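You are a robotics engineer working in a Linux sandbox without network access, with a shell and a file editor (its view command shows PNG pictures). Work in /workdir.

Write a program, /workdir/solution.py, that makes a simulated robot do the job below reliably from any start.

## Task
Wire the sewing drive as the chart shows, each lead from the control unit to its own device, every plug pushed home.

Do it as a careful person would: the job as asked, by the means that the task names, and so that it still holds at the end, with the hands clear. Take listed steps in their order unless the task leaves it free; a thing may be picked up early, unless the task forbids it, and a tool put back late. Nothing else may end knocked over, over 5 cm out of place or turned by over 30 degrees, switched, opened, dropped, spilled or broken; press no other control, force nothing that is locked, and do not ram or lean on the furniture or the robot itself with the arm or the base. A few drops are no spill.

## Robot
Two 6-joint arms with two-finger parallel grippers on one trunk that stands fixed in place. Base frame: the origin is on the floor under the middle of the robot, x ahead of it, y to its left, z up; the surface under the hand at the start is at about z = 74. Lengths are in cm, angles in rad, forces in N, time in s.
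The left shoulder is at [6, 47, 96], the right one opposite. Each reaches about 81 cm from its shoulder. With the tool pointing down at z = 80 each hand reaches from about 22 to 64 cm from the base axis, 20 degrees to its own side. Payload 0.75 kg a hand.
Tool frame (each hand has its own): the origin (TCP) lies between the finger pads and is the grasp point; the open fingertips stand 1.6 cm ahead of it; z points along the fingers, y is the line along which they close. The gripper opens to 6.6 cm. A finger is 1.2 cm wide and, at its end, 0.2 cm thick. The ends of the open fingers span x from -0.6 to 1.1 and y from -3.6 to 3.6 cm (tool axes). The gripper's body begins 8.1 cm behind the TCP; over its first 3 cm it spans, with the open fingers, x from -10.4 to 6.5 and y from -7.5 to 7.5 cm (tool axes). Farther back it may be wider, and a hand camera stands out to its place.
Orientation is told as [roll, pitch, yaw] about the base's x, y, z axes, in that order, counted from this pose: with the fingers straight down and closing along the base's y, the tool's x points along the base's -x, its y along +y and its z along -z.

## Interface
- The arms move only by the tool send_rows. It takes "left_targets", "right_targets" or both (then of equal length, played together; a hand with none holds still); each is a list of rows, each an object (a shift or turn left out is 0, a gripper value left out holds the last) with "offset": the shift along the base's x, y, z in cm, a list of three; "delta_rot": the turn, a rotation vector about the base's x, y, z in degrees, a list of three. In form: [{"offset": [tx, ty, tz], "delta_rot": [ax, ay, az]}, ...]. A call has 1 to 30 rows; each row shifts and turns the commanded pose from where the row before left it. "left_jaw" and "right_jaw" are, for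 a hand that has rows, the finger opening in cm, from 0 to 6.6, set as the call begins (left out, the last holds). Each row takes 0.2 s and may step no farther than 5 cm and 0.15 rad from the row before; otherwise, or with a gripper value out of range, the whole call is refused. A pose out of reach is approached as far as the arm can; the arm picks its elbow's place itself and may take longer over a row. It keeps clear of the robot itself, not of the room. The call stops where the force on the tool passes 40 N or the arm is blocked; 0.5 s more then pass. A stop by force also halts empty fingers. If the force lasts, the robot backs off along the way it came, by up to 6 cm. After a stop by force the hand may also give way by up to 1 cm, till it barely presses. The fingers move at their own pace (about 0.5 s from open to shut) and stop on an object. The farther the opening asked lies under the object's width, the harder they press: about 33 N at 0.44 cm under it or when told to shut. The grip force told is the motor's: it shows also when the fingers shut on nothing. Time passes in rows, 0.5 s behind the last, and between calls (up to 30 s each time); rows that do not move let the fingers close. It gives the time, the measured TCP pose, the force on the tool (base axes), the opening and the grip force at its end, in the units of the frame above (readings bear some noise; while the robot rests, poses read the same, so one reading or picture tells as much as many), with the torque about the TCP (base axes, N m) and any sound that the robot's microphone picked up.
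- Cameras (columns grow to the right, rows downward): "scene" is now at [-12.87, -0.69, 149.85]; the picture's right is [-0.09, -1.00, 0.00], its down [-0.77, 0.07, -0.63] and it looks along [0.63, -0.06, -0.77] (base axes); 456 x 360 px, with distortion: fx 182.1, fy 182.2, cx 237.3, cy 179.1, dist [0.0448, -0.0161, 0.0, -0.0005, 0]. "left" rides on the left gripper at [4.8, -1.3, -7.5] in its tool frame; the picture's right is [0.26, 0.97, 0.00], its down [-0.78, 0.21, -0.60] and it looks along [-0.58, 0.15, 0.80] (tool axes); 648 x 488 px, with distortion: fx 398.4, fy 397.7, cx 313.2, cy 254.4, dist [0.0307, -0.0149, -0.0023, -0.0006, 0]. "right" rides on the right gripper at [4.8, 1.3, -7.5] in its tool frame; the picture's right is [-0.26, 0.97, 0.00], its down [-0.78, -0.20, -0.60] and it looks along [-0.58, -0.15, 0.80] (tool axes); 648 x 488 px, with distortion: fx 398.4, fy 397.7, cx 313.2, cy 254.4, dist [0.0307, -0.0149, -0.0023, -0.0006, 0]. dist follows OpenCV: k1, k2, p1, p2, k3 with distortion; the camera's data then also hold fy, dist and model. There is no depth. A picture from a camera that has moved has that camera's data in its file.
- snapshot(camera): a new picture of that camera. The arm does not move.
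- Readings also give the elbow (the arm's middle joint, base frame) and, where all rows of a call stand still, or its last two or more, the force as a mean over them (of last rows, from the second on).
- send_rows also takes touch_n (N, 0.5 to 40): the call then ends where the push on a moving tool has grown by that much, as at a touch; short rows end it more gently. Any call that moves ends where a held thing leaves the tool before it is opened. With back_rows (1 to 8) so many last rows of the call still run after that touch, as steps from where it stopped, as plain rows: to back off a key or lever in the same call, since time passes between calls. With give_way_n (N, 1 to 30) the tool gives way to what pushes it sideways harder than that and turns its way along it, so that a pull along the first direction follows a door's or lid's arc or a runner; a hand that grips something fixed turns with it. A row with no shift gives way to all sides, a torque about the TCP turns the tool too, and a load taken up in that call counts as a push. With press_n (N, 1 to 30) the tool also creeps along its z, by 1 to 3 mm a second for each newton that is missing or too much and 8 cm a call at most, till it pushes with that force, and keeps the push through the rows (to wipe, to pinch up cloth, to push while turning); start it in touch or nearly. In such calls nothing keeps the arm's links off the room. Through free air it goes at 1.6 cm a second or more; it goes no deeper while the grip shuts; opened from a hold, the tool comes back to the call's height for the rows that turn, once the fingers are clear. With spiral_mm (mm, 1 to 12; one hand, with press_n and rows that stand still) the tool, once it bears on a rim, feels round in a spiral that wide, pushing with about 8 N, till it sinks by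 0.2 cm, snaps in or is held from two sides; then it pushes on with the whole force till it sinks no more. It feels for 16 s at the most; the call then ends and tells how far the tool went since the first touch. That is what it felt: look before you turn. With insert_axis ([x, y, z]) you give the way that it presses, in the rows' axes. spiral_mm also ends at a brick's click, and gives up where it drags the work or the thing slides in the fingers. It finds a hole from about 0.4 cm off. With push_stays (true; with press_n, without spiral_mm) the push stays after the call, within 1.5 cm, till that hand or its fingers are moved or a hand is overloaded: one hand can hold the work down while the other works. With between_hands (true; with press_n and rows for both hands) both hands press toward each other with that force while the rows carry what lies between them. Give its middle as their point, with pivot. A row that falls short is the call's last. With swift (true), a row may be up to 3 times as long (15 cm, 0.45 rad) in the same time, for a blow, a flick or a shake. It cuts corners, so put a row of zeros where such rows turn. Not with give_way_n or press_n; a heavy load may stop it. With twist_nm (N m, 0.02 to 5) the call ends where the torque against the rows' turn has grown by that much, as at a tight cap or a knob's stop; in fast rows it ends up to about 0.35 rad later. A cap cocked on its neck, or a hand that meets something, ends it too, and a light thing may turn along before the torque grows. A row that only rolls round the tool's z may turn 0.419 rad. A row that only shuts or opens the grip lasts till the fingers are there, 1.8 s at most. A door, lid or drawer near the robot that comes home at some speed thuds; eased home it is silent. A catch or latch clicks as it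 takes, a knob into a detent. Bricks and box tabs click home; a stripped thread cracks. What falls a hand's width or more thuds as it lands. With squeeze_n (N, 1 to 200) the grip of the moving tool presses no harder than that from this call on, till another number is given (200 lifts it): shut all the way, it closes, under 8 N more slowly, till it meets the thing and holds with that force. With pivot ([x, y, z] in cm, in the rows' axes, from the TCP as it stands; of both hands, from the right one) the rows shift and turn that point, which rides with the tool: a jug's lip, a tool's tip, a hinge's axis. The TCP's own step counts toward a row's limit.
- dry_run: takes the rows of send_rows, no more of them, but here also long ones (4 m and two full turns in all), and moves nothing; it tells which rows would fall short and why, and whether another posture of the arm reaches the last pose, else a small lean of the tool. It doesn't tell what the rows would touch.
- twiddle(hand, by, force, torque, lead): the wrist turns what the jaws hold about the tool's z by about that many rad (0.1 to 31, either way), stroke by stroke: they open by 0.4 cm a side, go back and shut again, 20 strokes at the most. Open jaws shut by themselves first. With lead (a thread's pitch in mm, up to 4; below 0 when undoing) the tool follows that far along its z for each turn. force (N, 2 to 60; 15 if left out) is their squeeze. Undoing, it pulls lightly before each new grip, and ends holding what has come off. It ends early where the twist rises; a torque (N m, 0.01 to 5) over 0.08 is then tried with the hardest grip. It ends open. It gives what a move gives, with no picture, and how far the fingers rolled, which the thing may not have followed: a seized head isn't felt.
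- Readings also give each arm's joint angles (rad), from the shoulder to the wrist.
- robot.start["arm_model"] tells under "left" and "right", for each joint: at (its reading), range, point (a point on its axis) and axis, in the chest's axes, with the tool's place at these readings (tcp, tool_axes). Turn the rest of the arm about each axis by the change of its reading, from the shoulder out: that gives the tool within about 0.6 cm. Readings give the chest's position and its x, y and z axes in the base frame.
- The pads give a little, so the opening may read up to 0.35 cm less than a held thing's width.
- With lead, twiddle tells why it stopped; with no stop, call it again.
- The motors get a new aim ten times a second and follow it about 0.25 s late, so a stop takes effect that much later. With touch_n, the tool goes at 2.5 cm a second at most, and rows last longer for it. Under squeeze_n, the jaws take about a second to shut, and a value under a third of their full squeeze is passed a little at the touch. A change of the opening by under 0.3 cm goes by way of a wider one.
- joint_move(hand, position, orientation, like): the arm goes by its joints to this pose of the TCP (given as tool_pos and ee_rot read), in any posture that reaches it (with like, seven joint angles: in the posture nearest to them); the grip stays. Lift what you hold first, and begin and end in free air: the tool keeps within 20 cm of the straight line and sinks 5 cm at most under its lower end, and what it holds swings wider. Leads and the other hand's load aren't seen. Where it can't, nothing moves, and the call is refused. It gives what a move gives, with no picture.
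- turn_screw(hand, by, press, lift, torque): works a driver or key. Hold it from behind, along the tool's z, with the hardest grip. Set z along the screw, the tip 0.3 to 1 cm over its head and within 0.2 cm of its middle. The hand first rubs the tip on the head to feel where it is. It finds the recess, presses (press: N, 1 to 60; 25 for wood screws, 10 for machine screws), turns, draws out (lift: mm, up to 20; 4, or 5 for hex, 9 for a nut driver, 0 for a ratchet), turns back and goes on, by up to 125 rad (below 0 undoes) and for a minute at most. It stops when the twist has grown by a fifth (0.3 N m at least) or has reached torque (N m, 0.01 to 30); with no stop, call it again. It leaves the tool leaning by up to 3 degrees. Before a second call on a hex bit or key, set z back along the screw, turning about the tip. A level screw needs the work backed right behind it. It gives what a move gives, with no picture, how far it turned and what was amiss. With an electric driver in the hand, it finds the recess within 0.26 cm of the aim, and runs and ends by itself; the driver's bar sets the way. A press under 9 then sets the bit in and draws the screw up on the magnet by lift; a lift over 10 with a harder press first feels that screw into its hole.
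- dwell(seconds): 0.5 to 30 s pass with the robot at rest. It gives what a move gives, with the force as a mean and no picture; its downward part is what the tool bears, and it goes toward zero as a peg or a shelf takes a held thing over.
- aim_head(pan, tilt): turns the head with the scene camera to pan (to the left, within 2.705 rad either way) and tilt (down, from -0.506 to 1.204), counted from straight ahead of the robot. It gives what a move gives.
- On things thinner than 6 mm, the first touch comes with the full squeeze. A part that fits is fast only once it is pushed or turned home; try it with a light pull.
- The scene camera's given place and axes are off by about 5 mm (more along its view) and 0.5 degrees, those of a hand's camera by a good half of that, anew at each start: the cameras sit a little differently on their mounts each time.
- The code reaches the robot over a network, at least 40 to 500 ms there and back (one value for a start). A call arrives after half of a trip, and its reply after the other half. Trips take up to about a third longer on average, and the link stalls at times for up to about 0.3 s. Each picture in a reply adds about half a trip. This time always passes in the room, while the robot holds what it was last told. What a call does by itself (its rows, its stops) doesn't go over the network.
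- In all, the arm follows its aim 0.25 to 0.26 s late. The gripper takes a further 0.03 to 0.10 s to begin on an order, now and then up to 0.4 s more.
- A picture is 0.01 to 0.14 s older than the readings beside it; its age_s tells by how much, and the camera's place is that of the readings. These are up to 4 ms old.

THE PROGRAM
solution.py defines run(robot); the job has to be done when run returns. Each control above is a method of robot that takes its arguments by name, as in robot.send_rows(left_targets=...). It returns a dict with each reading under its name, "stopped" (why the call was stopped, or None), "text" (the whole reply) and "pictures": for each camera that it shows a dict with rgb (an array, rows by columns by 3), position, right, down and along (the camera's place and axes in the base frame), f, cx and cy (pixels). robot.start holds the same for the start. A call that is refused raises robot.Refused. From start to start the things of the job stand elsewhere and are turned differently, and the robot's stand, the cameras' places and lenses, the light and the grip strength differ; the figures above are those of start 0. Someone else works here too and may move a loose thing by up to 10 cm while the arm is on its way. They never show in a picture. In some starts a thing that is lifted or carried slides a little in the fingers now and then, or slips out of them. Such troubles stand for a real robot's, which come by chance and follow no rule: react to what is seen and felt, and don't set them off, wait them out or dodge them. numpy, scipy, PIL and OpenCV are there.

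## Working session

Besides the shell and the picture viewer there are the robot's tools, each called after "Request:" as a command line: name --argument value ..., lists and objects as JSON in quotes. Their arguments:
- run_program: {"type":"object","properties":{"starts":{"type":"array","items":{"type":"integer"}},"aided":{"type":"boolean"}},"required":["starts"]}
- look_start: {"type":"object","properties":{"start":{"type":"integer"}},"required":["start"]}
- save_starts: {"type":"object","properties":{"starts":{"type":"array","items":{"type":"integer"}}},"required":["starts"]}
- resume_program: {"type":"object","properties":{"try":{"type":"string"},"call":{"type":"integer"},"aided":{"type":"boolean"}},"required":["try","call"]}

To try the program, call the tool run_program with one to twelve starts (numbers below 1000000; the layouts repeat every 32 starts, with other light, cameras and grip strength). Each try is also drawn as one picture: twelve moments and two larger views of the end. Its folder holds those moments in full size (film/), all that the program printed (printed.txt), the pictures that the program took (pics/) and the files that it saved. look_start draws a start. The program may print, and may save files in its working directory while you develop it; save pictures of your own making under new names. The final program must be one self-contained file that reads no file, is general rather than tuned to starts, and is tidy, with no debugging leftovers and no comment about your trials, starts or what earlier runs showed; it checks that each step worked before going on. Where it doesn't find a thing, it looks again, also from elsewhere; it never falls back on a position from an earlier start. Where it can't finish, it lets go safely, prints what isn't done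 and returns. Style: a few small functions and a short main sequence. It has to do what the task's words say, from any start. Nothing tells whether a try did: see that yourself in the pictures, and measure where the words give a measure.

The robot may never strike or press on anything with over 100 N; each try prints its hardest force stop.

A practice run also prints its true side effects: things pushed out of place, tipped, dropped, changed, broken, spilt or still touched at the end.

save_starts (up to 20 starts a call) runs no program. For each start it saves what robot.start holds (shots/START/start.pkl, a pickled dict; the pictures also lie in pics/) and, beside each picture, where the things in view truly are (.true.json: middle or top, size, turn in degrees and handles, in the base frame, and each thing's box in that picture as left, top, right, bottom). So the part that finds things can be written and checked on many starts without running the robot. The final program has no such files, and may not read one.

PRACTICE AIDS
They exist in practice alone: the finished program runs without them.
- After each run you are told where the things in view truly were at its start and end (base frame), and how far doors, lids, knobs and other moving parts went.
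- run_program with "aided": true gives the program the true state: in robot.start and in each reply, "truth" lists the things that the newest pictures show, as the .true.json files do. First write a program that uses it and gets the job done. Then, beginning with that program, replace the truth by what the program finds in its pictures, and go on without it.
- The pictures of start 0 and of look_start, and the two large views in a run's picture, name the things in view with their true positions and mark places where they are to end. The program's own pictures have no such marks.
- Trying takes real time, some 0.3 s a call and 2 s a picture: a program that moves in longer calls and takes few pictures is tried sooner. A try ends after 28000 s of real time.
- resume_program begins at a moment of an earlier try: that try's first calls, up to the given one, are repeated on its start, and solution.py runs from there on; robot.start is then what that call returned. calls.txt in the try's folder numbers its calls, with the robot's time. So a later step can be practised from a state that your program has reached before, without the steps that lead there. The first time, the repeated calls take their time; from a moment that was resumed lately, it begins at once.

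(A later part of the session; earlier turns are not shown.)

View /workdir/v/a28.png

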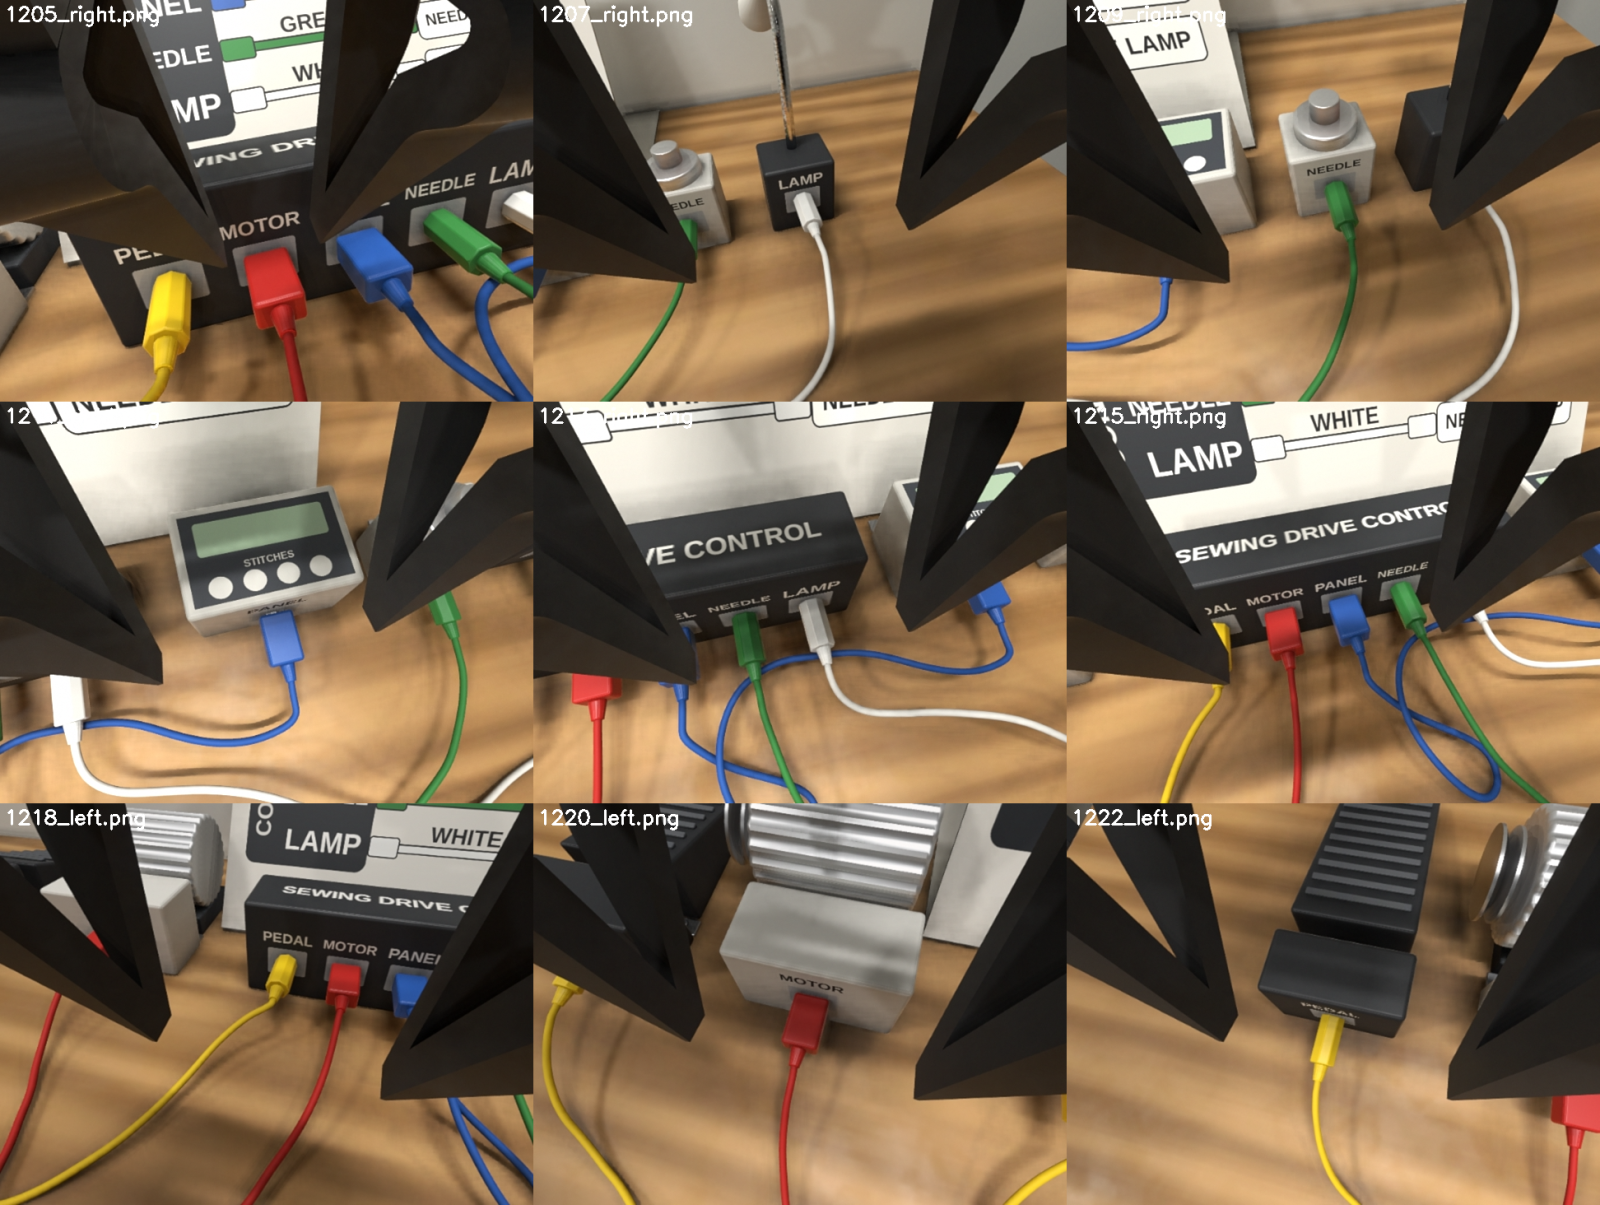

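View /workdir/v/a29.png

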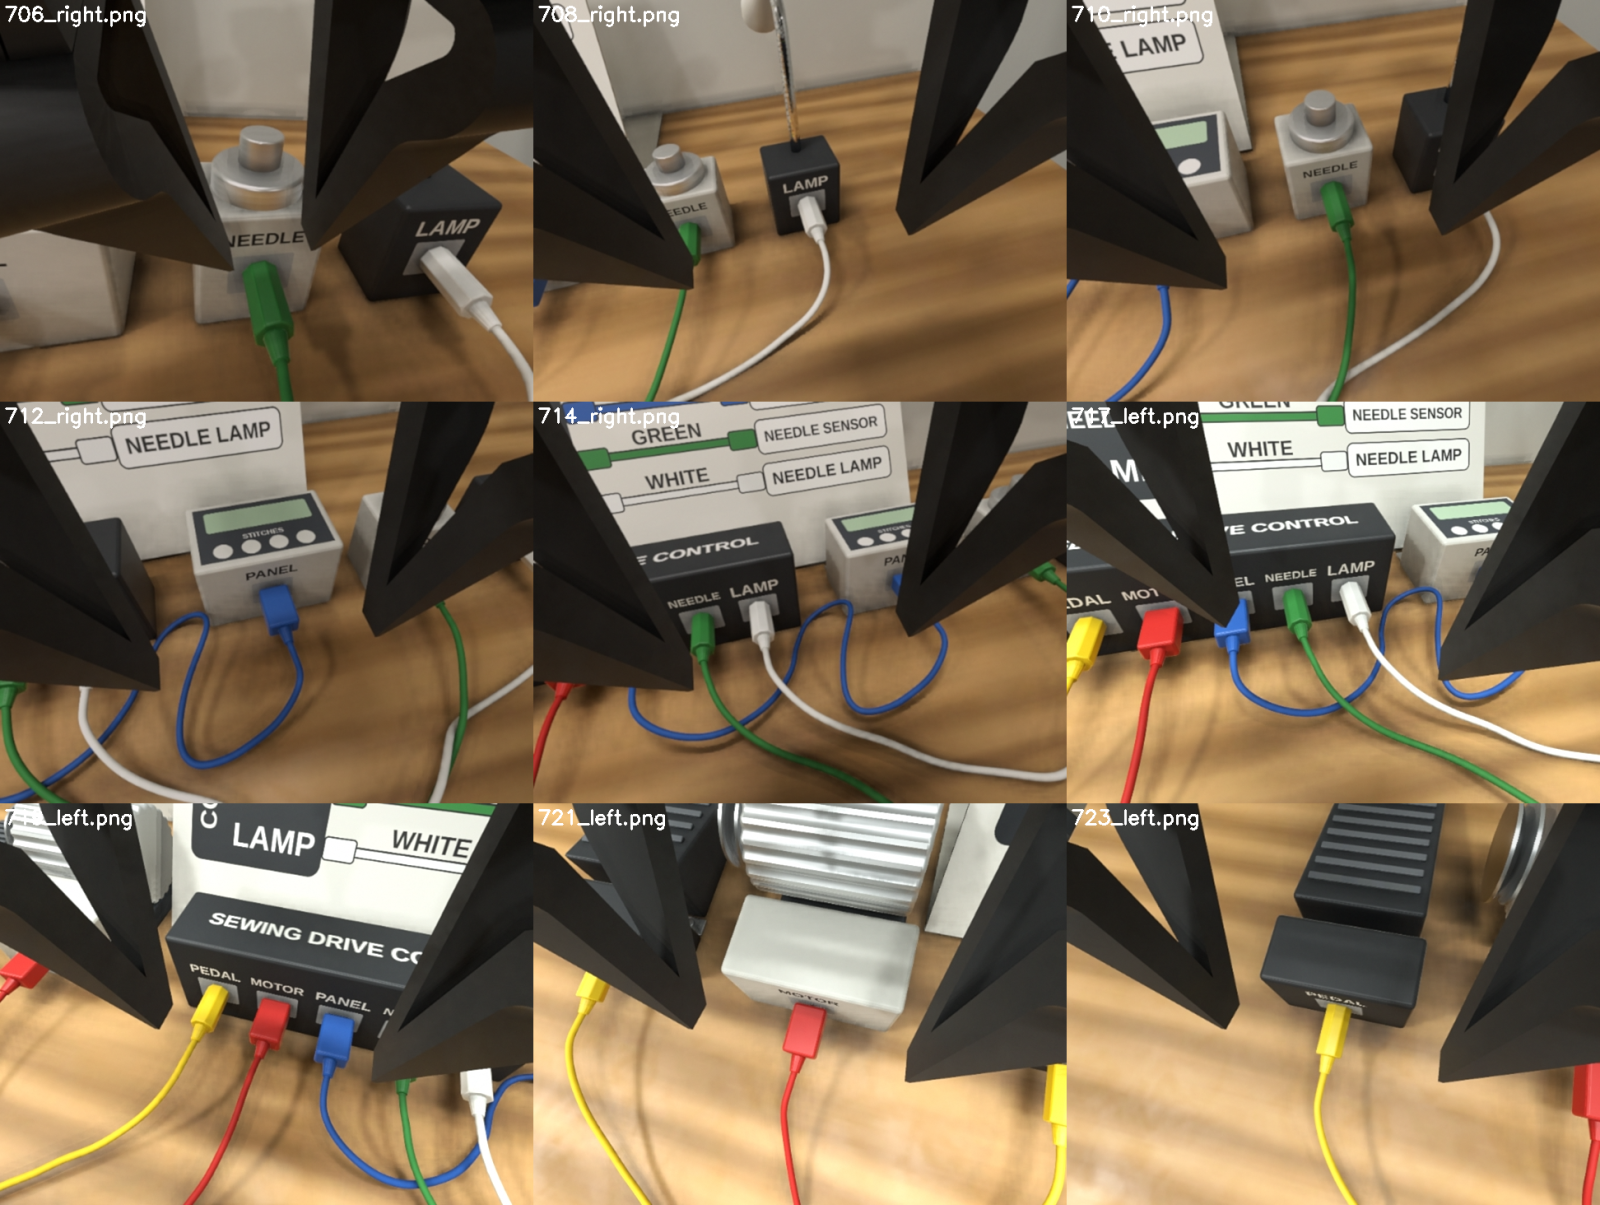

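View /workdir/v/a31.png

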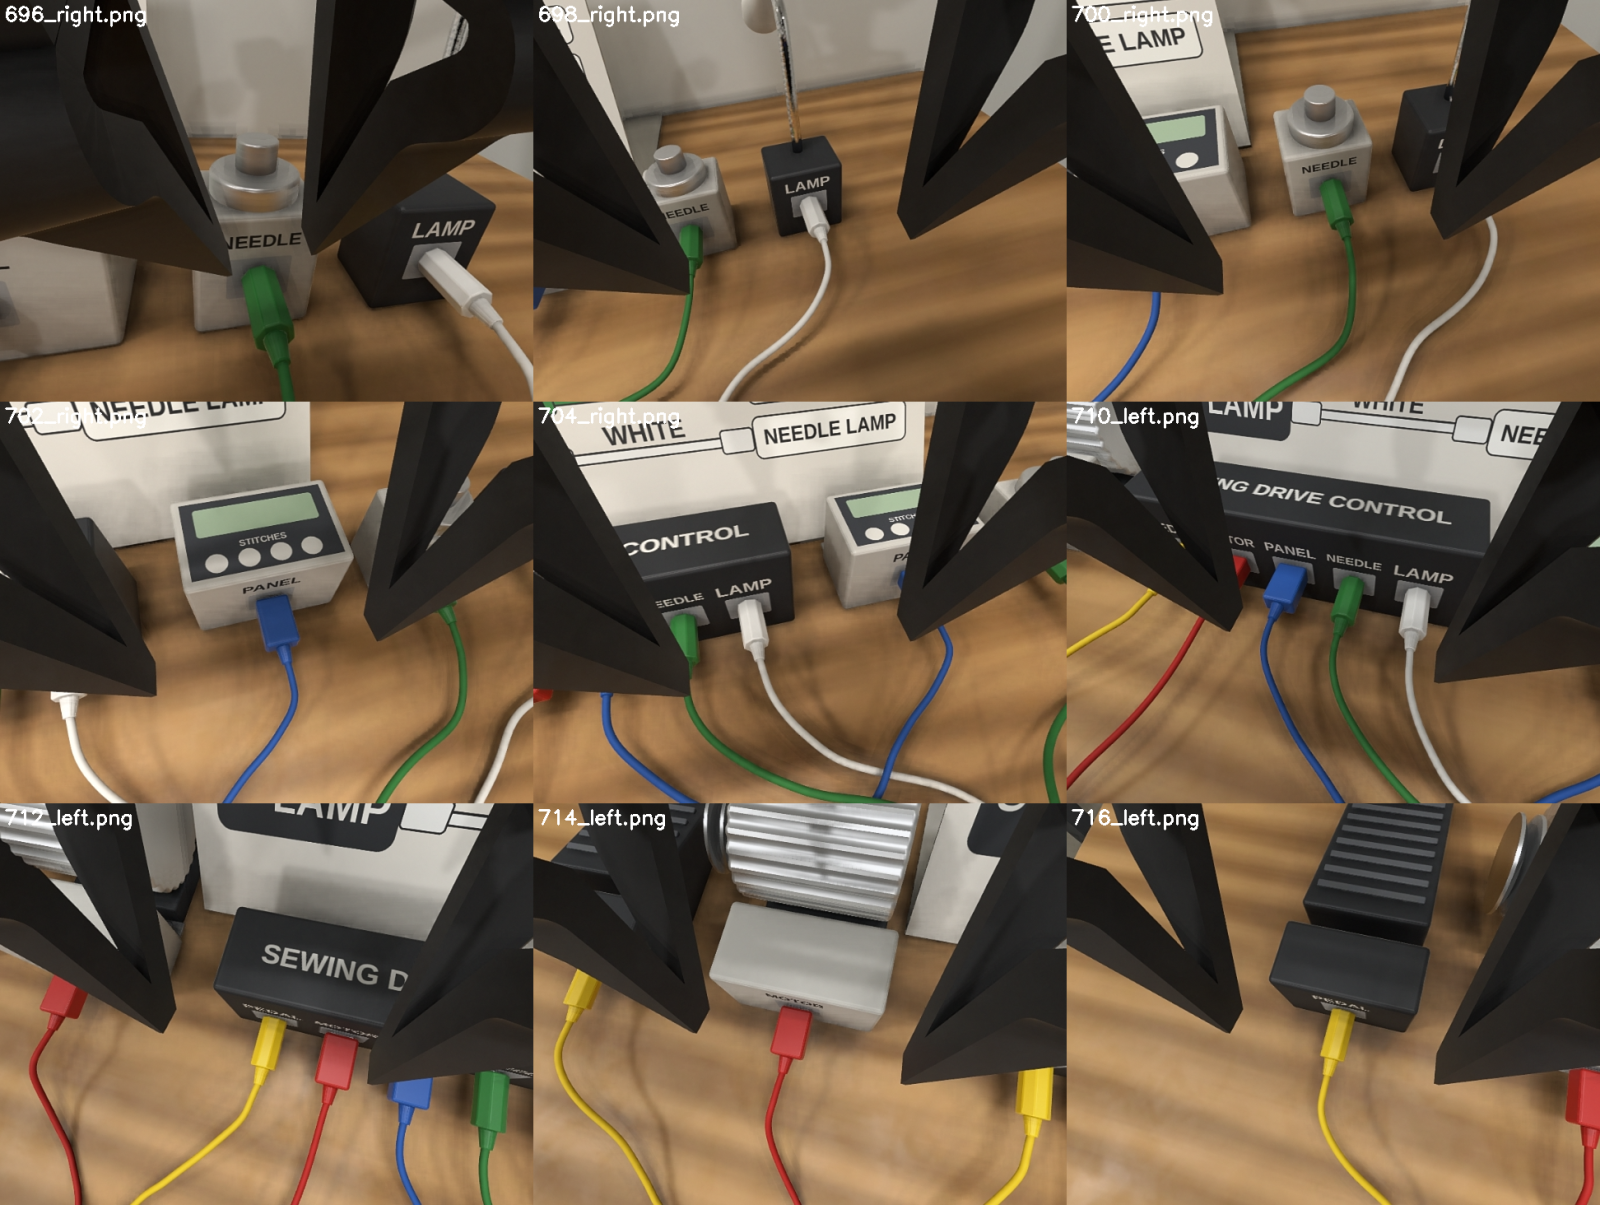

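View /workdir/v/a30.png

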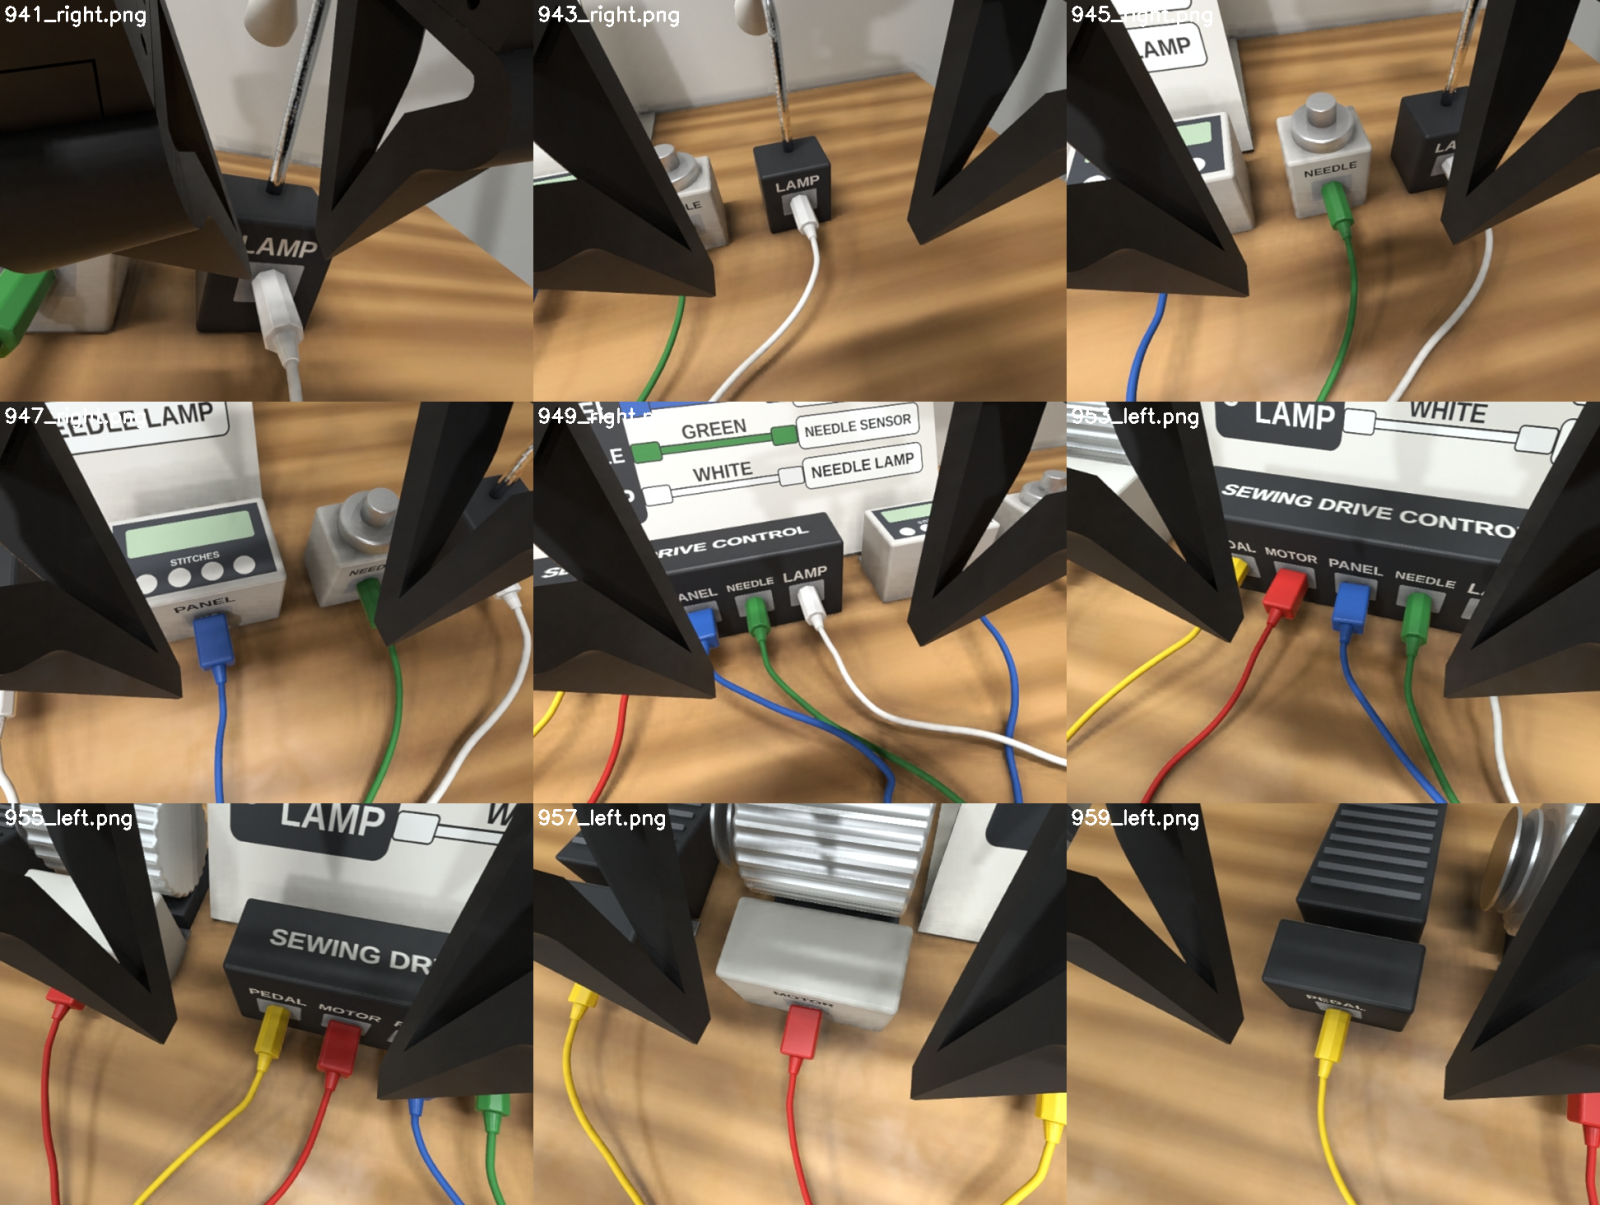

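```bash
cd /workdir; head -5 runs/039_start28/calls.txt | cut -c1-400; echo; for s in 28 24 30; do echo == $s; grep -n -i -E "stop|limit|left the tool" runs/039_start$s/calls.txt | cut -c1-260 | head -60; done; ls runs/039_start28/pics | head; cat runs/039_start28/pics/1222_left.json
```

```text
1 3.6 s send_rows
2 6.6 s send_rows
3 6.8 s snapshot
4 9.3 s send_rows
5 9.5 s snapshot

== 28
== 24
== 30
000_left.json
000_left.png
000_right.json
000_right.png
000_scene.json
000_scene.png
004_left.json
004_left.png
006_left.json
006_left.png
{"position": [48.95, 27.64, 98.65], "right": [-0.3269, 0.945, 0.0116], "down": [0.9228, 0.3165, 0.2195], "along": [0.2037, 0.0824, -0.9756], "f": 398.4, "cx": 313.2, "cy": 254.4, "fy": 397.7, "dist": [0.0307, -0.0149, -0.0023, -0.0006, 0], "model": "radial", "age_s": 0.034}
```

```bash
cd /workdir; wc -l src/*.py; cat src/g_work.py
```

```text
    95 src/a_base.py
   103 src/b_rig.py
   166 src/c_view.py
   185 src/ce_plugs.py
   239 src/d_arm.py
   174 src/e_table.py
   468 src/f_plan.py
   582 src/g_work.py
  2012 total
# ---------------------------------------------------------------- getting about and looking

# Poses for first looks at the drive, for the left arm: x, y, z and yaw, pitch, roll in degrees.
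FIRST_LOOKS = [(-23, 12, 17, -28, 8, 0), (-25, 10, 21, -15, 20, 0), (-13, 13, 9, -25, 20, 0),
               (-16, 17, 14, 40, 10, 10), (-10, 30, 9, 0, 5, -10), (-16, 38, 16, -55, 0, 0)]
CHART_LOOKS = [(-20, 6, 22, -15, 35, 0), (-16, 14, 26, -35, 45, 0), (-24, 0, 28, 0, 40, 0)]
SLACK = 0.28   # a plug that looks farther out of its socket than this has not latched


class Workplace:
    def __init__(self, robot):
        self.arms = [Arm(robot, name) for name in ("left", "right")]
        self.leads, self.parked = {}, set()
        self.table = Table(self.leads)
        self.planner = Planner(self.arms, self.table)
        self.chart_votes = np.zeros((len(CIRCUITS), len(COLOURS)))
        self.ajar = None   # a plug that sticks in its socket but is not home, and that socket
        self.doubted = []   # the sockets that have failed a closing check

    def travel(self, arm, goal, opening=None, load=NO_LOAD):
        """Takes the hand to goal, with the other hand out of the way."""
        for other in self.arms:
            if other is not arm:
                self.park(other)
        self.parked.discard(arm)
        self.route(arm, goal, opening, load)

    def route(self, arm, goal, opening=None, load=NO_LOAD):
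        """Goes up, across and down, by the first route that is clear."""
        start, routes = arm.tool(), []
        stride, heights = (2.0, (11, 14, 19)) if len(load) else (4.0, (13, 10, 17, 8))
        width = arm.opening if opening is None else opening
        floor = min(0.8, *[clearance(T, width, self.leads, load) for T in (start, goal)]) - 0.15
        for back, righting, height in product((0, 5, 10), (0, 0.6), heights):
            up, over = [shifted(righted(T, righting), max(0, height - T[2, 3]) * Z) for T in (start, goal)]
            away, back_in = [shifted(T, -min(back, max(0, T[0, 3] + 22)) * X) for T in (up, over)]
            stops = [start, up, away, back_in, over, goal]
            path = [T for leg in zip(stops, stops[1:], (2, stride, stride, stride, 1.5)) for T in arm.swing(*leg)]
            path = [T for T, before in zip(path, [start] + path) if np.abs(gap(T, before)).max() > 1e-3] or [goal]
            harm = max(floor - min(clearance(T, width, self.leads, load) for T in path), 0)
            routes.append((harm + np.maximum(-0.1 - arm.room(np.array(path)), 0).sum(), path))
            if routes[-1][0] == 0:
                break
        note('      route', len(routes), min(r[0] for r in routes)) if len(routes) > 17 else None
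        arm.follow(min(routes, key=lambda r: r[0])[1], opening=opening)

    def park(self, arm):
        if arm not in self.parked:
            self.route(arm, tool_pose((-22, arm.base()[1, 3] + 44 * arm.side, 22)))
            self.parked.add(arm)

    def look_at_drive(self, arm, x, y, z, yaw, pitch, roll):
        goal = tool_pose((x, y * arm.side, z), *np.radians([yaw * arm.side, pitch, roll * arm.side]))
        if not arm.sightings:
            goal[:3, 3] = min(x, -22), goal[1, 3], max(z, 17)
        while arm.room(goal) < 0.1 and abs(goal[1, 3]) < 45:
            goal = shifted(goal, (-0.5, 2 * arm.side, 0))
        self.travel(arm, goal)
        view = arm.look()
        if arm.sightings and view.shares and not self.chart_is_read():
            self.read_chart(view)

    def get_bearings(self, arm):
        """Calibrates an arm on the drive, and reads the chart on the way."""
        for look in FIRST_LOOKS * 2:
            if len(arm.sightings) < len(FIRST_LOOKS):
                self.look_at_drive(arm, *look)
        if len(arm.sightings) < 3:
            raise Trouble(f"the {arm.name} camera does not find the drive")

    def read_chart(self, view):
        """Finds the chart, which stands loose, and counts the colours that its rows show."""
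        sighting = locate_camera(CHART_EDGES, view, np.diag([3.1, 4, 0.3, 0.02, 0.02, 0.04]) ** 2)
        note('chart at', sighting and gap(sighting[0], view.camera) * [1, 1, 1, 57, 57, 57])
        if sighting and abs(sighting[0][2, 3] - view.camera[2, 3]) < 1:
            spots = [[(0, u + du, v + dv) for u, du, dv in product(CHART_PLUGS, (-0.6, 0, 0.6), (-0.3, 0.3))]
                     for v in CHART_ROWS]
            pixels, shown = view.project(apply(CHART, spots), sighting[0])
            self.chart_votes += np.array([(view.sample(view.shares[c], pixels) * shown).sum(1) for c in COLOURS]).T

    def chart_is_read(self):
        return (self.chart_votes[linear_sum_assignment(-self.chart_votes)] > 3).sum() >= len(CIRCUITS) - 1

    def assign_leads(self):
        for arm, look in product(self.arms, CHART_LOOKS):
            if not self.chart_is_read():
                self.look_at_drive(arm, *look)
        if not self.chart_is_read():
            raise Trouble("the chart cannot be read")
        rows, columns = linear_sum_assignment(-self.chart_votes)
        note('chart', self.chart_votes[rows, columns], [COLOURS[c] for c in columns])
        self.leads.update({COLOURS[c]: Lead(COLOURS[c], CIRCUITS[r]) for r, c in zip(rows, columns)})

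    def look_down(self, place, height=18.0, yaw=0.0, rather=None, asides=(0, 4, 8, 14)):
        """A picture of a place from as steeply above as an arm can get; None if neither gets there."""
        def awkwardness(option):
            arm, pitch, aside = option
            return pitch + 0.04 * aside + 0.3 * (arm is not (rather or self.arms[int(place[1] < arm.base()[1, 3])]))

        for arm, pitch, aside in sorted(product(self.arms, np.radians([-22, -12, 0, 12, 22]), asides), key=awkwardness):
            goal = tool_pose((0, 0, height), yaw, pitch)
            camera = goal @ arm.mount()
            ray = camera[:3, 2] - 0.12 * camera[:3, 1]
            looked_at = camera[:3, 3] - ray * camera[2, 3] / ray[2]
            goal = shifted(goal, np.r_[place[:2], 0] - looked_at + aside * arm.side * Y)
            if arm.room(goal) > 0.03 and clearance(goal, OPEN, self.leads) > 1:
                self.travel(arm, goal, OPEN)
                return arm.look()
        return None

    def look_at_table(self, place, height=18.0, yaw=0.0, rather=None):
        view = self.look_down(place, height, yaw, rather)
        if view:
            self.table.update(view)

    def search(self, leads, near):
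        """Looks over the table, from near outward and then from closer, till these leads' plugs are accounted for."""
        middle = self.arms[0].base()[1, 3]
        high = [((-13, middle + y), 21, 0) for y in (-44, -27, -9, 9, 27, 44)]
        low = [((x, y), 13, yaw) for y in np.arange(-48, 49, 12) for x, yaw in ((-6, 0), (-20, 0.6 * np.sign(y)))]
        for stations in (high, low):
            for place, height, yaw in sorted(stations, key=lambda s: np.linalg.norm(np.subtract(s[0], near[:2]))):
                missing = [lead for lead in leads if len(self.table.loose(lead)) < len(lead.empty_sockets())]
                if any(stations is high or self.table.shows_cable(lead, place) for lead in missing):
                    self.look_at_table(place, height, yaw)

    def job_on_table(self):
        """The next job, for a plug and a spot that have been seen since anything was last moved."""
        searched = False
        for _ in range(10):
            job = self.planner.next_job()
            unseen = [T for T in (job.spot, job.landing)
                      if T is not None and covered(self.table.seen, T, (-2, 2), (0, 2)) < 8]
            if job is NO_JOB:
                if searched:
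                    break
                self.table.plugs, searched = [], True
                self.search(self.planner.begun() or self.leads.values(), self.arms[0].tool()[:3, 3])
            elif not self.table.is_fresh(job.grasp.plug):
                plug = job.grasp.plug
                self.look_at_table(plug.pose[:3, 3], rather=job.grasp.arm)
                self.table.forget(plug)
                self.search([self.leads[plug.colour]], plug.pose[:3, 3])
            elif unseen and not searched:
                self.look_at_table(unseen[0][:3, 3], rather=job.grasp.arm)
            else:
                break
        return job

    def choose_job(self):
        """First a plug that is ajar; a lead whose second plug can't be got at is begun afresh."""
        job, self.ajar = self.planner.job_for_ajar(*self.ajar) if self.ajar else NO_JOB, None
        if job.cost < HOPELESS:
            return job
        job = self.job_on_table()
        for lead in self.planner.begun():
            if job.cost + 3 * lead.setbacks > HOPELESS:
                y = lead.home.pop()
                afresh = self.planner.job_afresh(lead, y)
                if afresh is not NO_JOB:
                    lead.setbacks = 0
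                    return afresh
                lead.home.add(y)
        return job

    def inspect(self, lead, y, view, slack):
        """Notes whether a socket's plug is home within this slack, ajar or missing; in doubt it looks again."""
        home, found, outs = home_pose(y), [], []
        for yaw in (None, 0.0, 0.5 * np.sign(y + 0.1), -0.3 * np.sign(y + 0.1)):
            view = view if yaw is None else self.look_down((-1, y), 14, yaw, asides=(0, 4))
            seen = view and plug_in_socket(view, lead, y)
            if seen:
                found.append(seen)
                outs.append(home[0, 3] - seen.pose[0, 3] + max(0, np.linalg.norm(seen.pose[1:3, 0]) - 0.12) * 5)
            if len(found) > 1 or (found and outs[0] < 0.6 * slack):
                break
        if found and np.mean(outs) < slack:
            lead.home.add(y)
        else:
            lead.home.discard(y)
            self.ajar = (found[-1], y) if found else None
        return view

    def heard_a_pop(self):
        heard = any(arm.popped for arm in self.arms)
        for arm in self.arms:
            arm.popped = False
        return heard

    def all_still_home(self):
        view = None
        for y, lead in sorted((y, lead) for lead in self.leads.values() for y in lead.home):
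            view = self.inspect(lead, y, view, SLACK + 0.1 * self.doubted.count(y))
            if y not in lead.home:
                self.doubted.append(y)
                return False
        return True

    def undone(self):
        return [f"the {lead.colour} lead is not in the {lead.place_name(y)}"
                for lead in self.leads.values() for y in lead.empty_sockets()]


# ---------------------------------------------------------------- handling a plug

# Steps in a plug's frame from which a fit of its outline may start.
SLIDES = [(x, 0, z, 0, pitch, 0) for x, z, pitch in [(0, 0, 0), (0.6, 0, 0), (-0.6, 0, 0), (0, -0.5, 0), (0, 0.5, 0),
                                                     (0, 0, 0.3), (0, 0, -0.3), (-1.2, 0, 0), (1.2, 0, 0)]]
SHIFTS = [(*shift, 0, 0, 0) for shift in np.r_[[(0, 0, 0)], 0.6 * np.eye(3), -0.6 * np.eye(3)]]
# Shifts along y and z with which a socket is tried.
AIMS = [(0, 0), (0, 0), (0, 0.17), (0, -0.17), (0.17, 0), (-0.17, 0)]
LIFT = 11.0   # the height at which the grip is checked before a hoist


class Errand:
    """One job under way. hold is the tool's pose in the frame of the plug between the fingers, width their opening."""

    def __init__(self, place, job):
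        self.place, self.job, self.arm = place, job, job.grasp.arm
        self.lead = place.leads[job.grasp.plug.colour]
        self.colour, self.shape = self.lead.colour, self.lead.shape
        self.hold, self.width = job.grasp.hold, 0.0
        _, y, z = job.grasp.plug.pose[:3, 3]
        # The socket in which the plug's tip sticks, if any.
        self.socket = min(self.lead.sockets, key=lambda s: abs(s - y)) if z > SOCKET_Z - 0.7 else None
        self.lifted = self.latched = False
        self.drift = np.zeros(2)   # how far the plug strayed along y and z as the last push began
        self.spots = []   # where plugs were laid down
        self.way_back = None   # the spot that the plug was taken from, while its lead is not yet free of the others

    def perform(self):
        job = self.job
        lying = self.hover()
        if lying is None:
            return
        self.pick_up(lying)
        if self.socket is None:
            self.draw_out()
            self.way_back = None if job.landing is None else self.arm.tool() @ inverse(job.grasp.hold)
        else:
            self.check_hold()
            if job.landing is None and job.spot is None and self.push_home(home_pose(self.socket)):
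                return self.let_go()
            self.pull_out(home_pose(self.socket))
        self.lifted = True
        if job.landing is not None:
            self.hoist()
        if job.socket is None:
            return self.put_down(job.spot)
        if job.relay:
            self.hand_over(*job.relay)
        way = way_into(self.arm, self.lead, job.socket, self.hold, self.place.leads, 0.0)
        self.seat(way[1]) if way else self.put_down()

    def plug(self):
        return self.arm.tool() @ inverse(self.hold)

    def sight_plug(self, view):
        """The plug under the open fingers, seen from close by."""
        plug, shape, slides = self.job.grasp.plug, self.shape, SLIDES[:3]
        seen = fit_plug(view, self.colour, shape, plug.pose, (0.4, 0.4, 0.12, 0.08, 0.05, 0.15), slides)
        if seen.score < 0.75 and self.socket is None:   # its cable may prop it up or hold it on its edge
            rolls, ground = [0] if shape.round else [0, np.pi / 4, -np.pi / 4, np.pi / 2], upright(plug.pose)
            ground[2, 3] = 0.1
            ways = [ground @ pose((axis_height(shape, roll) + abs(tilt)) * Z, turn(tilt * Y)) @ leaning(roll)
                    for roll, tilt in product(rolls, (0, 0.4, -0.4))]
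            fits = [fit_plug(view, self.colour, shape, way, (0.5, 0.45, 0.4, 0.2, 0.2, 0.2), slides) for way in ways]
            fits.append(fit_plug(view, self.colour, shape, plug.pose, (0.6, 0.6, 0.12, 0.08, 0.05, 0.2), SHIFTS))
            note('propped', seen.score, np.array([f.score for f in fits]))
            seen = max(fits + [seen], key=lambda fit: fit.score + 0.1 * (fit is seen))
        note('hover fit', seen.score, gap(seen.pose, plug.pose) * [1, 1, 1, 57, 57, 57], 'roll %d' % np.degrees(roll_of(seen.pose, shape)), truth_gap(seen))
        if seen.score < 0.35:
            raise Trouble(f"the {self.colour} plug is no longer where it was seen")
        return seen

    def hover(self):
        """Brings the fingers over the plug and tells its pose; None if it lies so that a new plan is needed."""
        arm, grasp, shape = self.arm, self.job.grasp, self.shape
        over = upright(grasp.plug.pose) @ leaning(grasp.lean) @ pose((2.8 + abs(grasp.lean)) * Z) @ self.hold
< truncated 17 characters >e.travel(arm, over if self.socket is None else shifted(over, -3 * X), grasp.opening)
        if self.socket is not None:
            arm.go(over, 0.8)
        view = arm.look()
        seen = self.sight_plug(view)
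        if self.socket is not None:
            return seen.pose
        seen, planned = right_way_round(view, seen), grasp.plug.pose
        roll = roll_of(seen.pose, shape)
        lying = shifted(seen.pose, max(axis_height(shape, roll) - seen.pose[2, 3], -0.15) * Z)
        turned = lying[:3, 0] @ planned[:3, 0] < 0 or abs(np.sin(roll - roll_of(planned, shape))) > 0.3
        tilted = abs(tilt_of(lying) - tilt_of(planned)) > 0.18
        cramped = arm.room(upright(lying) @ leaning(grasp.lean) @ self.hold) < -0.02
        if turned or ((tilted or cramped) and grasp.plug.score < SEEN_CLOSELY):
            self.place.table.trust(self.colour, lying)
            note('TROUBLE replan', 'cramped' * int(cramped), 'roll %d tilt %d' % (np.degrees(roll), np.degrees(tilt_of(lying))))
            return None
        return lying

    def close_on(self, grasp, frame):
        """Shuts the fingers on the plug that has this frame, and tells the hold that they have on it."""
        arm = grasp.arm
        note('down', gap(arm.tool(), frame @ grasp.hold) * [1, 1, 1, 57, 57, 57])
        arm.grip(0)
        note('width', arm.opening)
        excess = arm.opening - grasp.opening + 2 * FINGER_GAP
        if not -0.4 < excess < (0.15 if self.shape.round or grasp.edgewise else 0.5 * abs(grasp.lean) - 0.03):
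            raise Trouble(f"the fingers did not close squarely on the {self.colour} plug alone")
        self.width = arm.opening
        reached = inverse(frame) @ arm.tool()
        return nudged(reached, -gap(reached, grasp.hold) * [0, 1, 0, 1, 0, 1])

    def pick_up(self, lying):
        frame = upright(lying) @ leaning(self.job.grasp.lean)
        goal = frame @ self.hold
        self.arm.go(shifted(goal, 1.3 * frame[:3, 2]))
        self.arm.glide(shifted(goal, 1.3 * frame[:3, 2]), goal, 0.45)
        self.hold = true_hold(self.close_on(self.job.grasp, frame), lying)

    def draw_out(self):
        """Slides the plug back from under a cable that crosses it."""
        arm, length = self.arm, BODY_END + self.shape.tip - self.job.grasp.along + 2.5
        for distance in (length, length - 2) if self.job.grasp.crossed else ():
            goal = shifted(arm.tool(), 0.4 * Z - distance * self.plug()[:3, 0])
            if arm.room(goal) > -0.02 and clearance(goal, arm.opening, self.place.leads) > 0.2:
                return arm.go(goal, 0.8)

    def check_hold(self):
        """Sees how the plug sits between the fingers now."""
        view, expected = self.arm.look(), self.plug()
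        seen = fit_plug(view, self.colour, self.shape, expected, (0.15, 0.06, 0.1, 0.02, 0.05, 0.02))
        if seen.score < 0.7 or apart(seen.pose, expected) > 0.25:
            slid = fit_plug(view, self.colour, self.shape, expected, (0.8, 0.06, 0.6, 0.02, 0.3, 0.02), SLIDES)
            seen = slid if slid.score > max(seen.score + 0.05, 0.55) else seen
        note('hold fit', view.located, seen.score, gap(inverse(expected) @ seen.pose, np.eye(4)) * [1, 1, 1, 57, 57, 57], truth_gap(seen), self.arm.opening)
        if seen.score < 0.3:
            raise Trouble(f"the {self.colour} plug is not seen between the fingers as it should be")
        self.hold = inverse(seen.pose) @ self.arm.tool()

    def check_grip(self):
        if not self.arm.holds() or self.arm.opening < 0.5 * self.width:
            raise Trouble(f"the {self.colour} plug has slipped out of the fingers")

    def carry(self, tool):
        self.place.travel(self.arm, tool, load=apply(inverse(self.hold), np.concatenate(whole(self.shape))))
        self.check_grip()

    def lift_free(self, top):
        """Lifts the plug by stages, and stops where its lead takes a finished one along."""
        arm = self.arm
        low = shifted(arm.tool(), (LIFT - arm.tool()[2, 3]) * Z)
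        rise = arm.swing(low, top, 2.0)
        for tool in (low, rise[len(rise) // 5], rise[len(rise) * 2 // 5]):
            self.carry(tool)
            if arm.popped:
                raise Trouble(f"the {self.colour} lead has caught another")
        self.way_back = None
        self.carry(top)

    def hoist(self):
        """Lifts the whole lead out from among the others and lays its other plug down on top of them."""
        arm, spot, here = self.arm, self.job.landing, self.plug()[:3, 3]
        here[0] = np.clip(here[0], -17, -11)
        for start in np.linspace(here, spot[:3, 3], 6):
            way = way_to_hoist(arm, self.shape, self.hold, self.job.grasp.edgewise, start, spot)
            if arm.room(way).min() > 0.05:
                break
        self.place.table.lose(self.lead)
        note('hoist', [brief(T) + ' pitch %d' % np.degrees(np.arccos(-T[2, 2])) for T in way], arm.room(way))
        self.lift_free(way[0])
        note(peek('up', self))
        for tool in way[1:]:
            arm.ease(tool)
            self.check_grip()
        note(peek('on', self))
        self.place.table.plugs.append(Plug(self.colour, spot, 0.0))
        self.lead.landings.append(spot)
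        self.spots.append(spot)

    def reach_for(self, grasp, meeting):
        """Brings the other hand's fingers round the held plug, led by its own camera; tells the plug's pose."""
        taker, frame = grasp.arm, meeting
        holder = giving_pose(np.eye(4), taker, self.hold), self.arm.opening
        self.place.parked.discard(taker)
        self.place.route(taker, drawn_back(frame @ grasp.hold, 9), grasp.opening)
        frame = self.arm.tool() @ inverse(holder[0])
        for back, spread, tries in ((4.5, (0.7, 0.7, 0.7, 0.05, 0.04, 0.14), SHIFTS),
                                    (2.6, (0.3, 0.3, 0.3, 0.05, 0.04, 0.06), SHIFTS[:1])):
            taker.go(drawn_back(frame @ grasp.hold, back), 1.0)
            view = taker.look()
            seen = fit_plug(view, self.colour, self.shape, frame, spread, tries, [holder])
            note('relay fit', view.located, seen.score, gap(inverse(frame) @ seen.pose, np.eye(4)) * [1, 1, 1, 57, 57, 57], truth_gap(seen))
            if seen.score < 0.4:
                raise Trouble(f"the {taker.name} camera does not find the {self.colour} plug in the other hand")
            frame = seen.pose
        taker.glide(drawn_back(frame @ grasp.hold, back), frame @ grasp.hold, 0.45)
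        return frame

    def hand_over(self, grasp, meeting):
        """Passes a plug that is held edgewise to the other hand; the hand that ends up empty draws back."""
        self.carry(giving_pose(meeting, grasp.arm, self.hold))
        empty = grasp.arm
        try:
            self.hold = self.close_on(grasp, self.reach_for(grasp, meeting))
            note(peek('both', self))
            empty, self.arm, self.job = self.arm, grasp.arm, self.job._replace(grasp=grasp)
        finally:
            self.release(empty)
            empty.go(drawn_back(empty.tool(), 9), 1.0)
        self.check_grip()

    @staticmethod
    def release(arm, width=1.3):
        """Opens the fingers just enough for a plug that may turn between them to this width."""
        opening = min(OPEN, max(arm.opening, width) + 1.0)
        for _ in range(3):
            arm.grip(opening)
            if arm.opening > opening - 0.25:
                break

    def let_go(self):
        self.release(self.arm, 2 * self.shape.half_width - 0.15)
        self.arm.go(shifted(drawn_back(self.arm.tool(), 3), 1.5 * Z), 1.0)

    def put_down(self, spot=None):
        spot = self.place.planner.refuge(self.job.grasp, self.plug()) if spot is None else spot
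        note('put down', brief(spot))
        goal = way_down(spot, self.job.grasp)
        if apart(spot, self.plug()) > 2:
            self.carry(shifted(goal, 1.5 * Z))
        else:
            self.arm.go(shifted(self.arm.tool(), 0.6 * Z))
        self.arm.go(goal, 0.8)
        self.let_go()
        self.spots.append(spot)

    def seat(self, roll):
        """Brings the plug to its socket and pushes it home."""
        def before(distance):
            return shifted(home, -(self.shape.tip + distance) * X) @ self.hold

        arm, y = self.arm, self.job.socket
        home = home_pose(y, roll)
        self.carry(shifted(before(4.5), 3 * Z))
        self.check_hold()
        for aim in AIMS:
            if not way_into(arm, self.lead, y, self.hold, self.place.leads, 0.0, [roll]):
                raise Trouble(f"the {self.colour} plug sits too awkwardly in the fingers")
            home = shifted(home_pose(y, roll), (0, *(aim - 0.7 * self.drift)))
            arm.go(before(4.2))
            arm.go(before(2.2), 0.7)
            self.check_hold()
            arm.follow([before(1.7)], learning=0.7)
            arm.glide(before(1.7), before(0.5), 0.3)
            arm.glide(before(0.5), before(0.14), 0.18)
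            note('at rim', gap(arm.tool(), before(0.14)) * [1, 1, 1, 57, 57, 57], 'room', arm.room(arm.tool()), arm.force)
            self.socket = y
            if self.push_home(home):
                return self.let_go()
            self.pull_out(home)
        raise Trouble(f"the {self.colour} plug does not go into the {self.lead.place_name(y)}")

    def drive(self, home, way):
        """Pushes the plug in (way 1) or pulls it out (way -1), harder only while it rests.

        True once it has snapped in or stands firm at its full depth. A stop undoes that: the robot then backs off.
        """
        arm, force, stops, off = self.arm, 2.0, 0, gap(self.plug(), home)
        for step in range(60):
            depth = off[0] + self.shape.tip
            aim = nudged(home, off * np.r_[1, [0.5 * (depth > 0.5)] * 5])
            stopped = arm.push(shifted(aim, way * (0.08 + 0.25 * ramp(force, 6, 2)) * X) @ self.hold, way * force)
            moved, off = way * (self.plug()[0, 3] - aim[0, 3]), gap(self.plug(), home)
            note('  push' if way > 0 else '  pull', force, off * [1, 1, 1, 57, 57, 57], arm.force, stopped and 'stopped', 'snap' in arm.reply['text'])
            astray = np.hypot(*off[1:3])
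            firm = force > 13 and moved < 0.05 and -0.15 < off[0] < 0.25 and astray < 0.45
            self.latched = way > 0 and not stopped and ("snap" in arm.reply["text"] or firm)
            self.drift = off[1:3] if way > 0 and step == 0 else self.drift
            force = max(2.0, force + (-3 if stopped else np.clip(2.5 - 25 * moved, -3, 2.5)))
            stops += bool(stopped)
            through = off[0] > 0.6 if way > 0 else off[0] < -self.shape.tip - 0.2
            on_rim = way > 0 and depth < (0.1 if astray < 0.22 else 0.45)
            if self.latched or through or stops > 1 or force > (11 if on_rim else 24) or astray > 0.7:
                break
        arm.relax()
        return self.latched

    def push_home(self, home):
        """True if the plug is felt to latch, or is seen to be all the way in after the push has failed."""
        if not self.drive(home, 1):
            self.check_hold()
            self.latched = self.plug()[0, 3] - home[0, 3] > -0.12
        return self.latched

    def pull_out(self, home):
        self.drive(home, -1)
        if self.plug()[0, 3] - home[0, 3] > 0.4 - self.shape.tip:
            raise Trouble(f"the {self.colour} plug does not come out of its socket")
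        self.arm.go(shifted(home, -(self.shape.tip + 2) * X) @ self.hold, 0.7)
        self.socket, self.arm.popped = None, False

    def give_up(self):
        """Lays down what the hand may still hold, and lifts the hand away."""
        for attempt in range(3):
            self.arm.relax()
            aloft = self.arm.holds() and self.lifted and self.socket is None
            try:
                return self.put_down(self.way_back) if aloft and attempt < 2 else self.let_go()
            except Trouble as trouble:
                print(trouble)


# ---------------------------------------------------------------- the job

def carry_out(place, job):
    errand, table, plug = Errand(place, job), place.table, job.grasp.plug
    note('JOB', errand.arm.name, plug.colour, 'cost %.1f grasp %.1f' % (job.cost, job.grasp.cost), job.grasp.along, 'pitch %d' % np.degrees(job.grasp.slant), 'back' * job.grasp.backward, 'lean %.1f' % job.grasp.lean, 'edge' * int(job.grasp.edgewise), 'relay %s slant %d' % (brief(job.relay.meeting), np.degrees(job.relay.grasp.slant)) if job.relay else '', 'crossed' * int(job.grasp.crossed), 'from', brief(plug.pose), 'roll %d' % np.degrees(roll_of(plug.pose, errand.shape)) if roll_of(plug.pose, errand.shape) else '', 'spot', job.spot is not None and brief(job.spot), 'landing', job.landing is not None and brief(job.landing), 'to', job.socket)
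    table.forget(plug)
    table.disturb()
    try:
        errand.perform()
    except Trouble as trouble:
        print(trouble)
        note('TROUBLE', trouble)
        place.planner.failed.append(job.grasp)
        errand.give_up()
    if errand.lifted:
        table.cables[plug.colour][:] = False
    if errand.socket is not None:
        place.inspect(errand.lead, errand.socket, errand.arm.look(), SLACK + 0.05 if errand.latched else -np.inf)
    seated = errand.socket in errand.lead.home
    errand.lead.setbacks = 0 if seated else errand.lead.setbacks + (1 if errand.lifted else 0.6)
    place.planner.in_hand = errand.lead if errand.lifted else place.planner.in_hand
    note('HOME', plug.colour, job.socket, peek('done', errand)) if seated else None
    if errand.lead.empty_sockets() and not place.ajar:
        for near in errand.spots[::-1] or [errand.arm.tool()]:
            place.look_at_table(near[:3, 3])
        place.search([errand.lead], near[:3, 3])


def survey(place):
    """Finds the drive, reads the chart and looks for the leads."""
    for arm in place.arms:
        place.get_bearings(arm)
    place.assign_leads()
    place.search(place.leads.values(), place.arms[1].tool()[:3, 3])
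    return True


def do_next_job(place):
    """True once there is nothing more that can be done."""
    if (place.heard_a_pop() or not place.undone()) and place.all_still_home() and not place.undone():
        return True
    job = place.choose_job()
    return job is NO_JOB or carry_out(place, job)


def clear_hands(place):
    for arm in place.arms:
        place.park(arm)
    return True


def persist(step, place, times):
    """Repeats a step till it tells that it is through."""
    for _ in range(times):
        try:
            if step(place):
                return True
        except Trouble as trouble:
            print(trouble)
            note('TROUBLE outside', trouble)
    return False


def run(robot):
    cv2.setNumThreads(1)
    place = Workplace(robot)
    if persist(survey, place, 3):
        persist(do_next_job, place, 70)
    persist(clear_hands, place, 3)
    note(peek('end', None))
    print("\n".join(place.undone()) or ("all plugs are home" if place.leads else "nothing is wired"))
```

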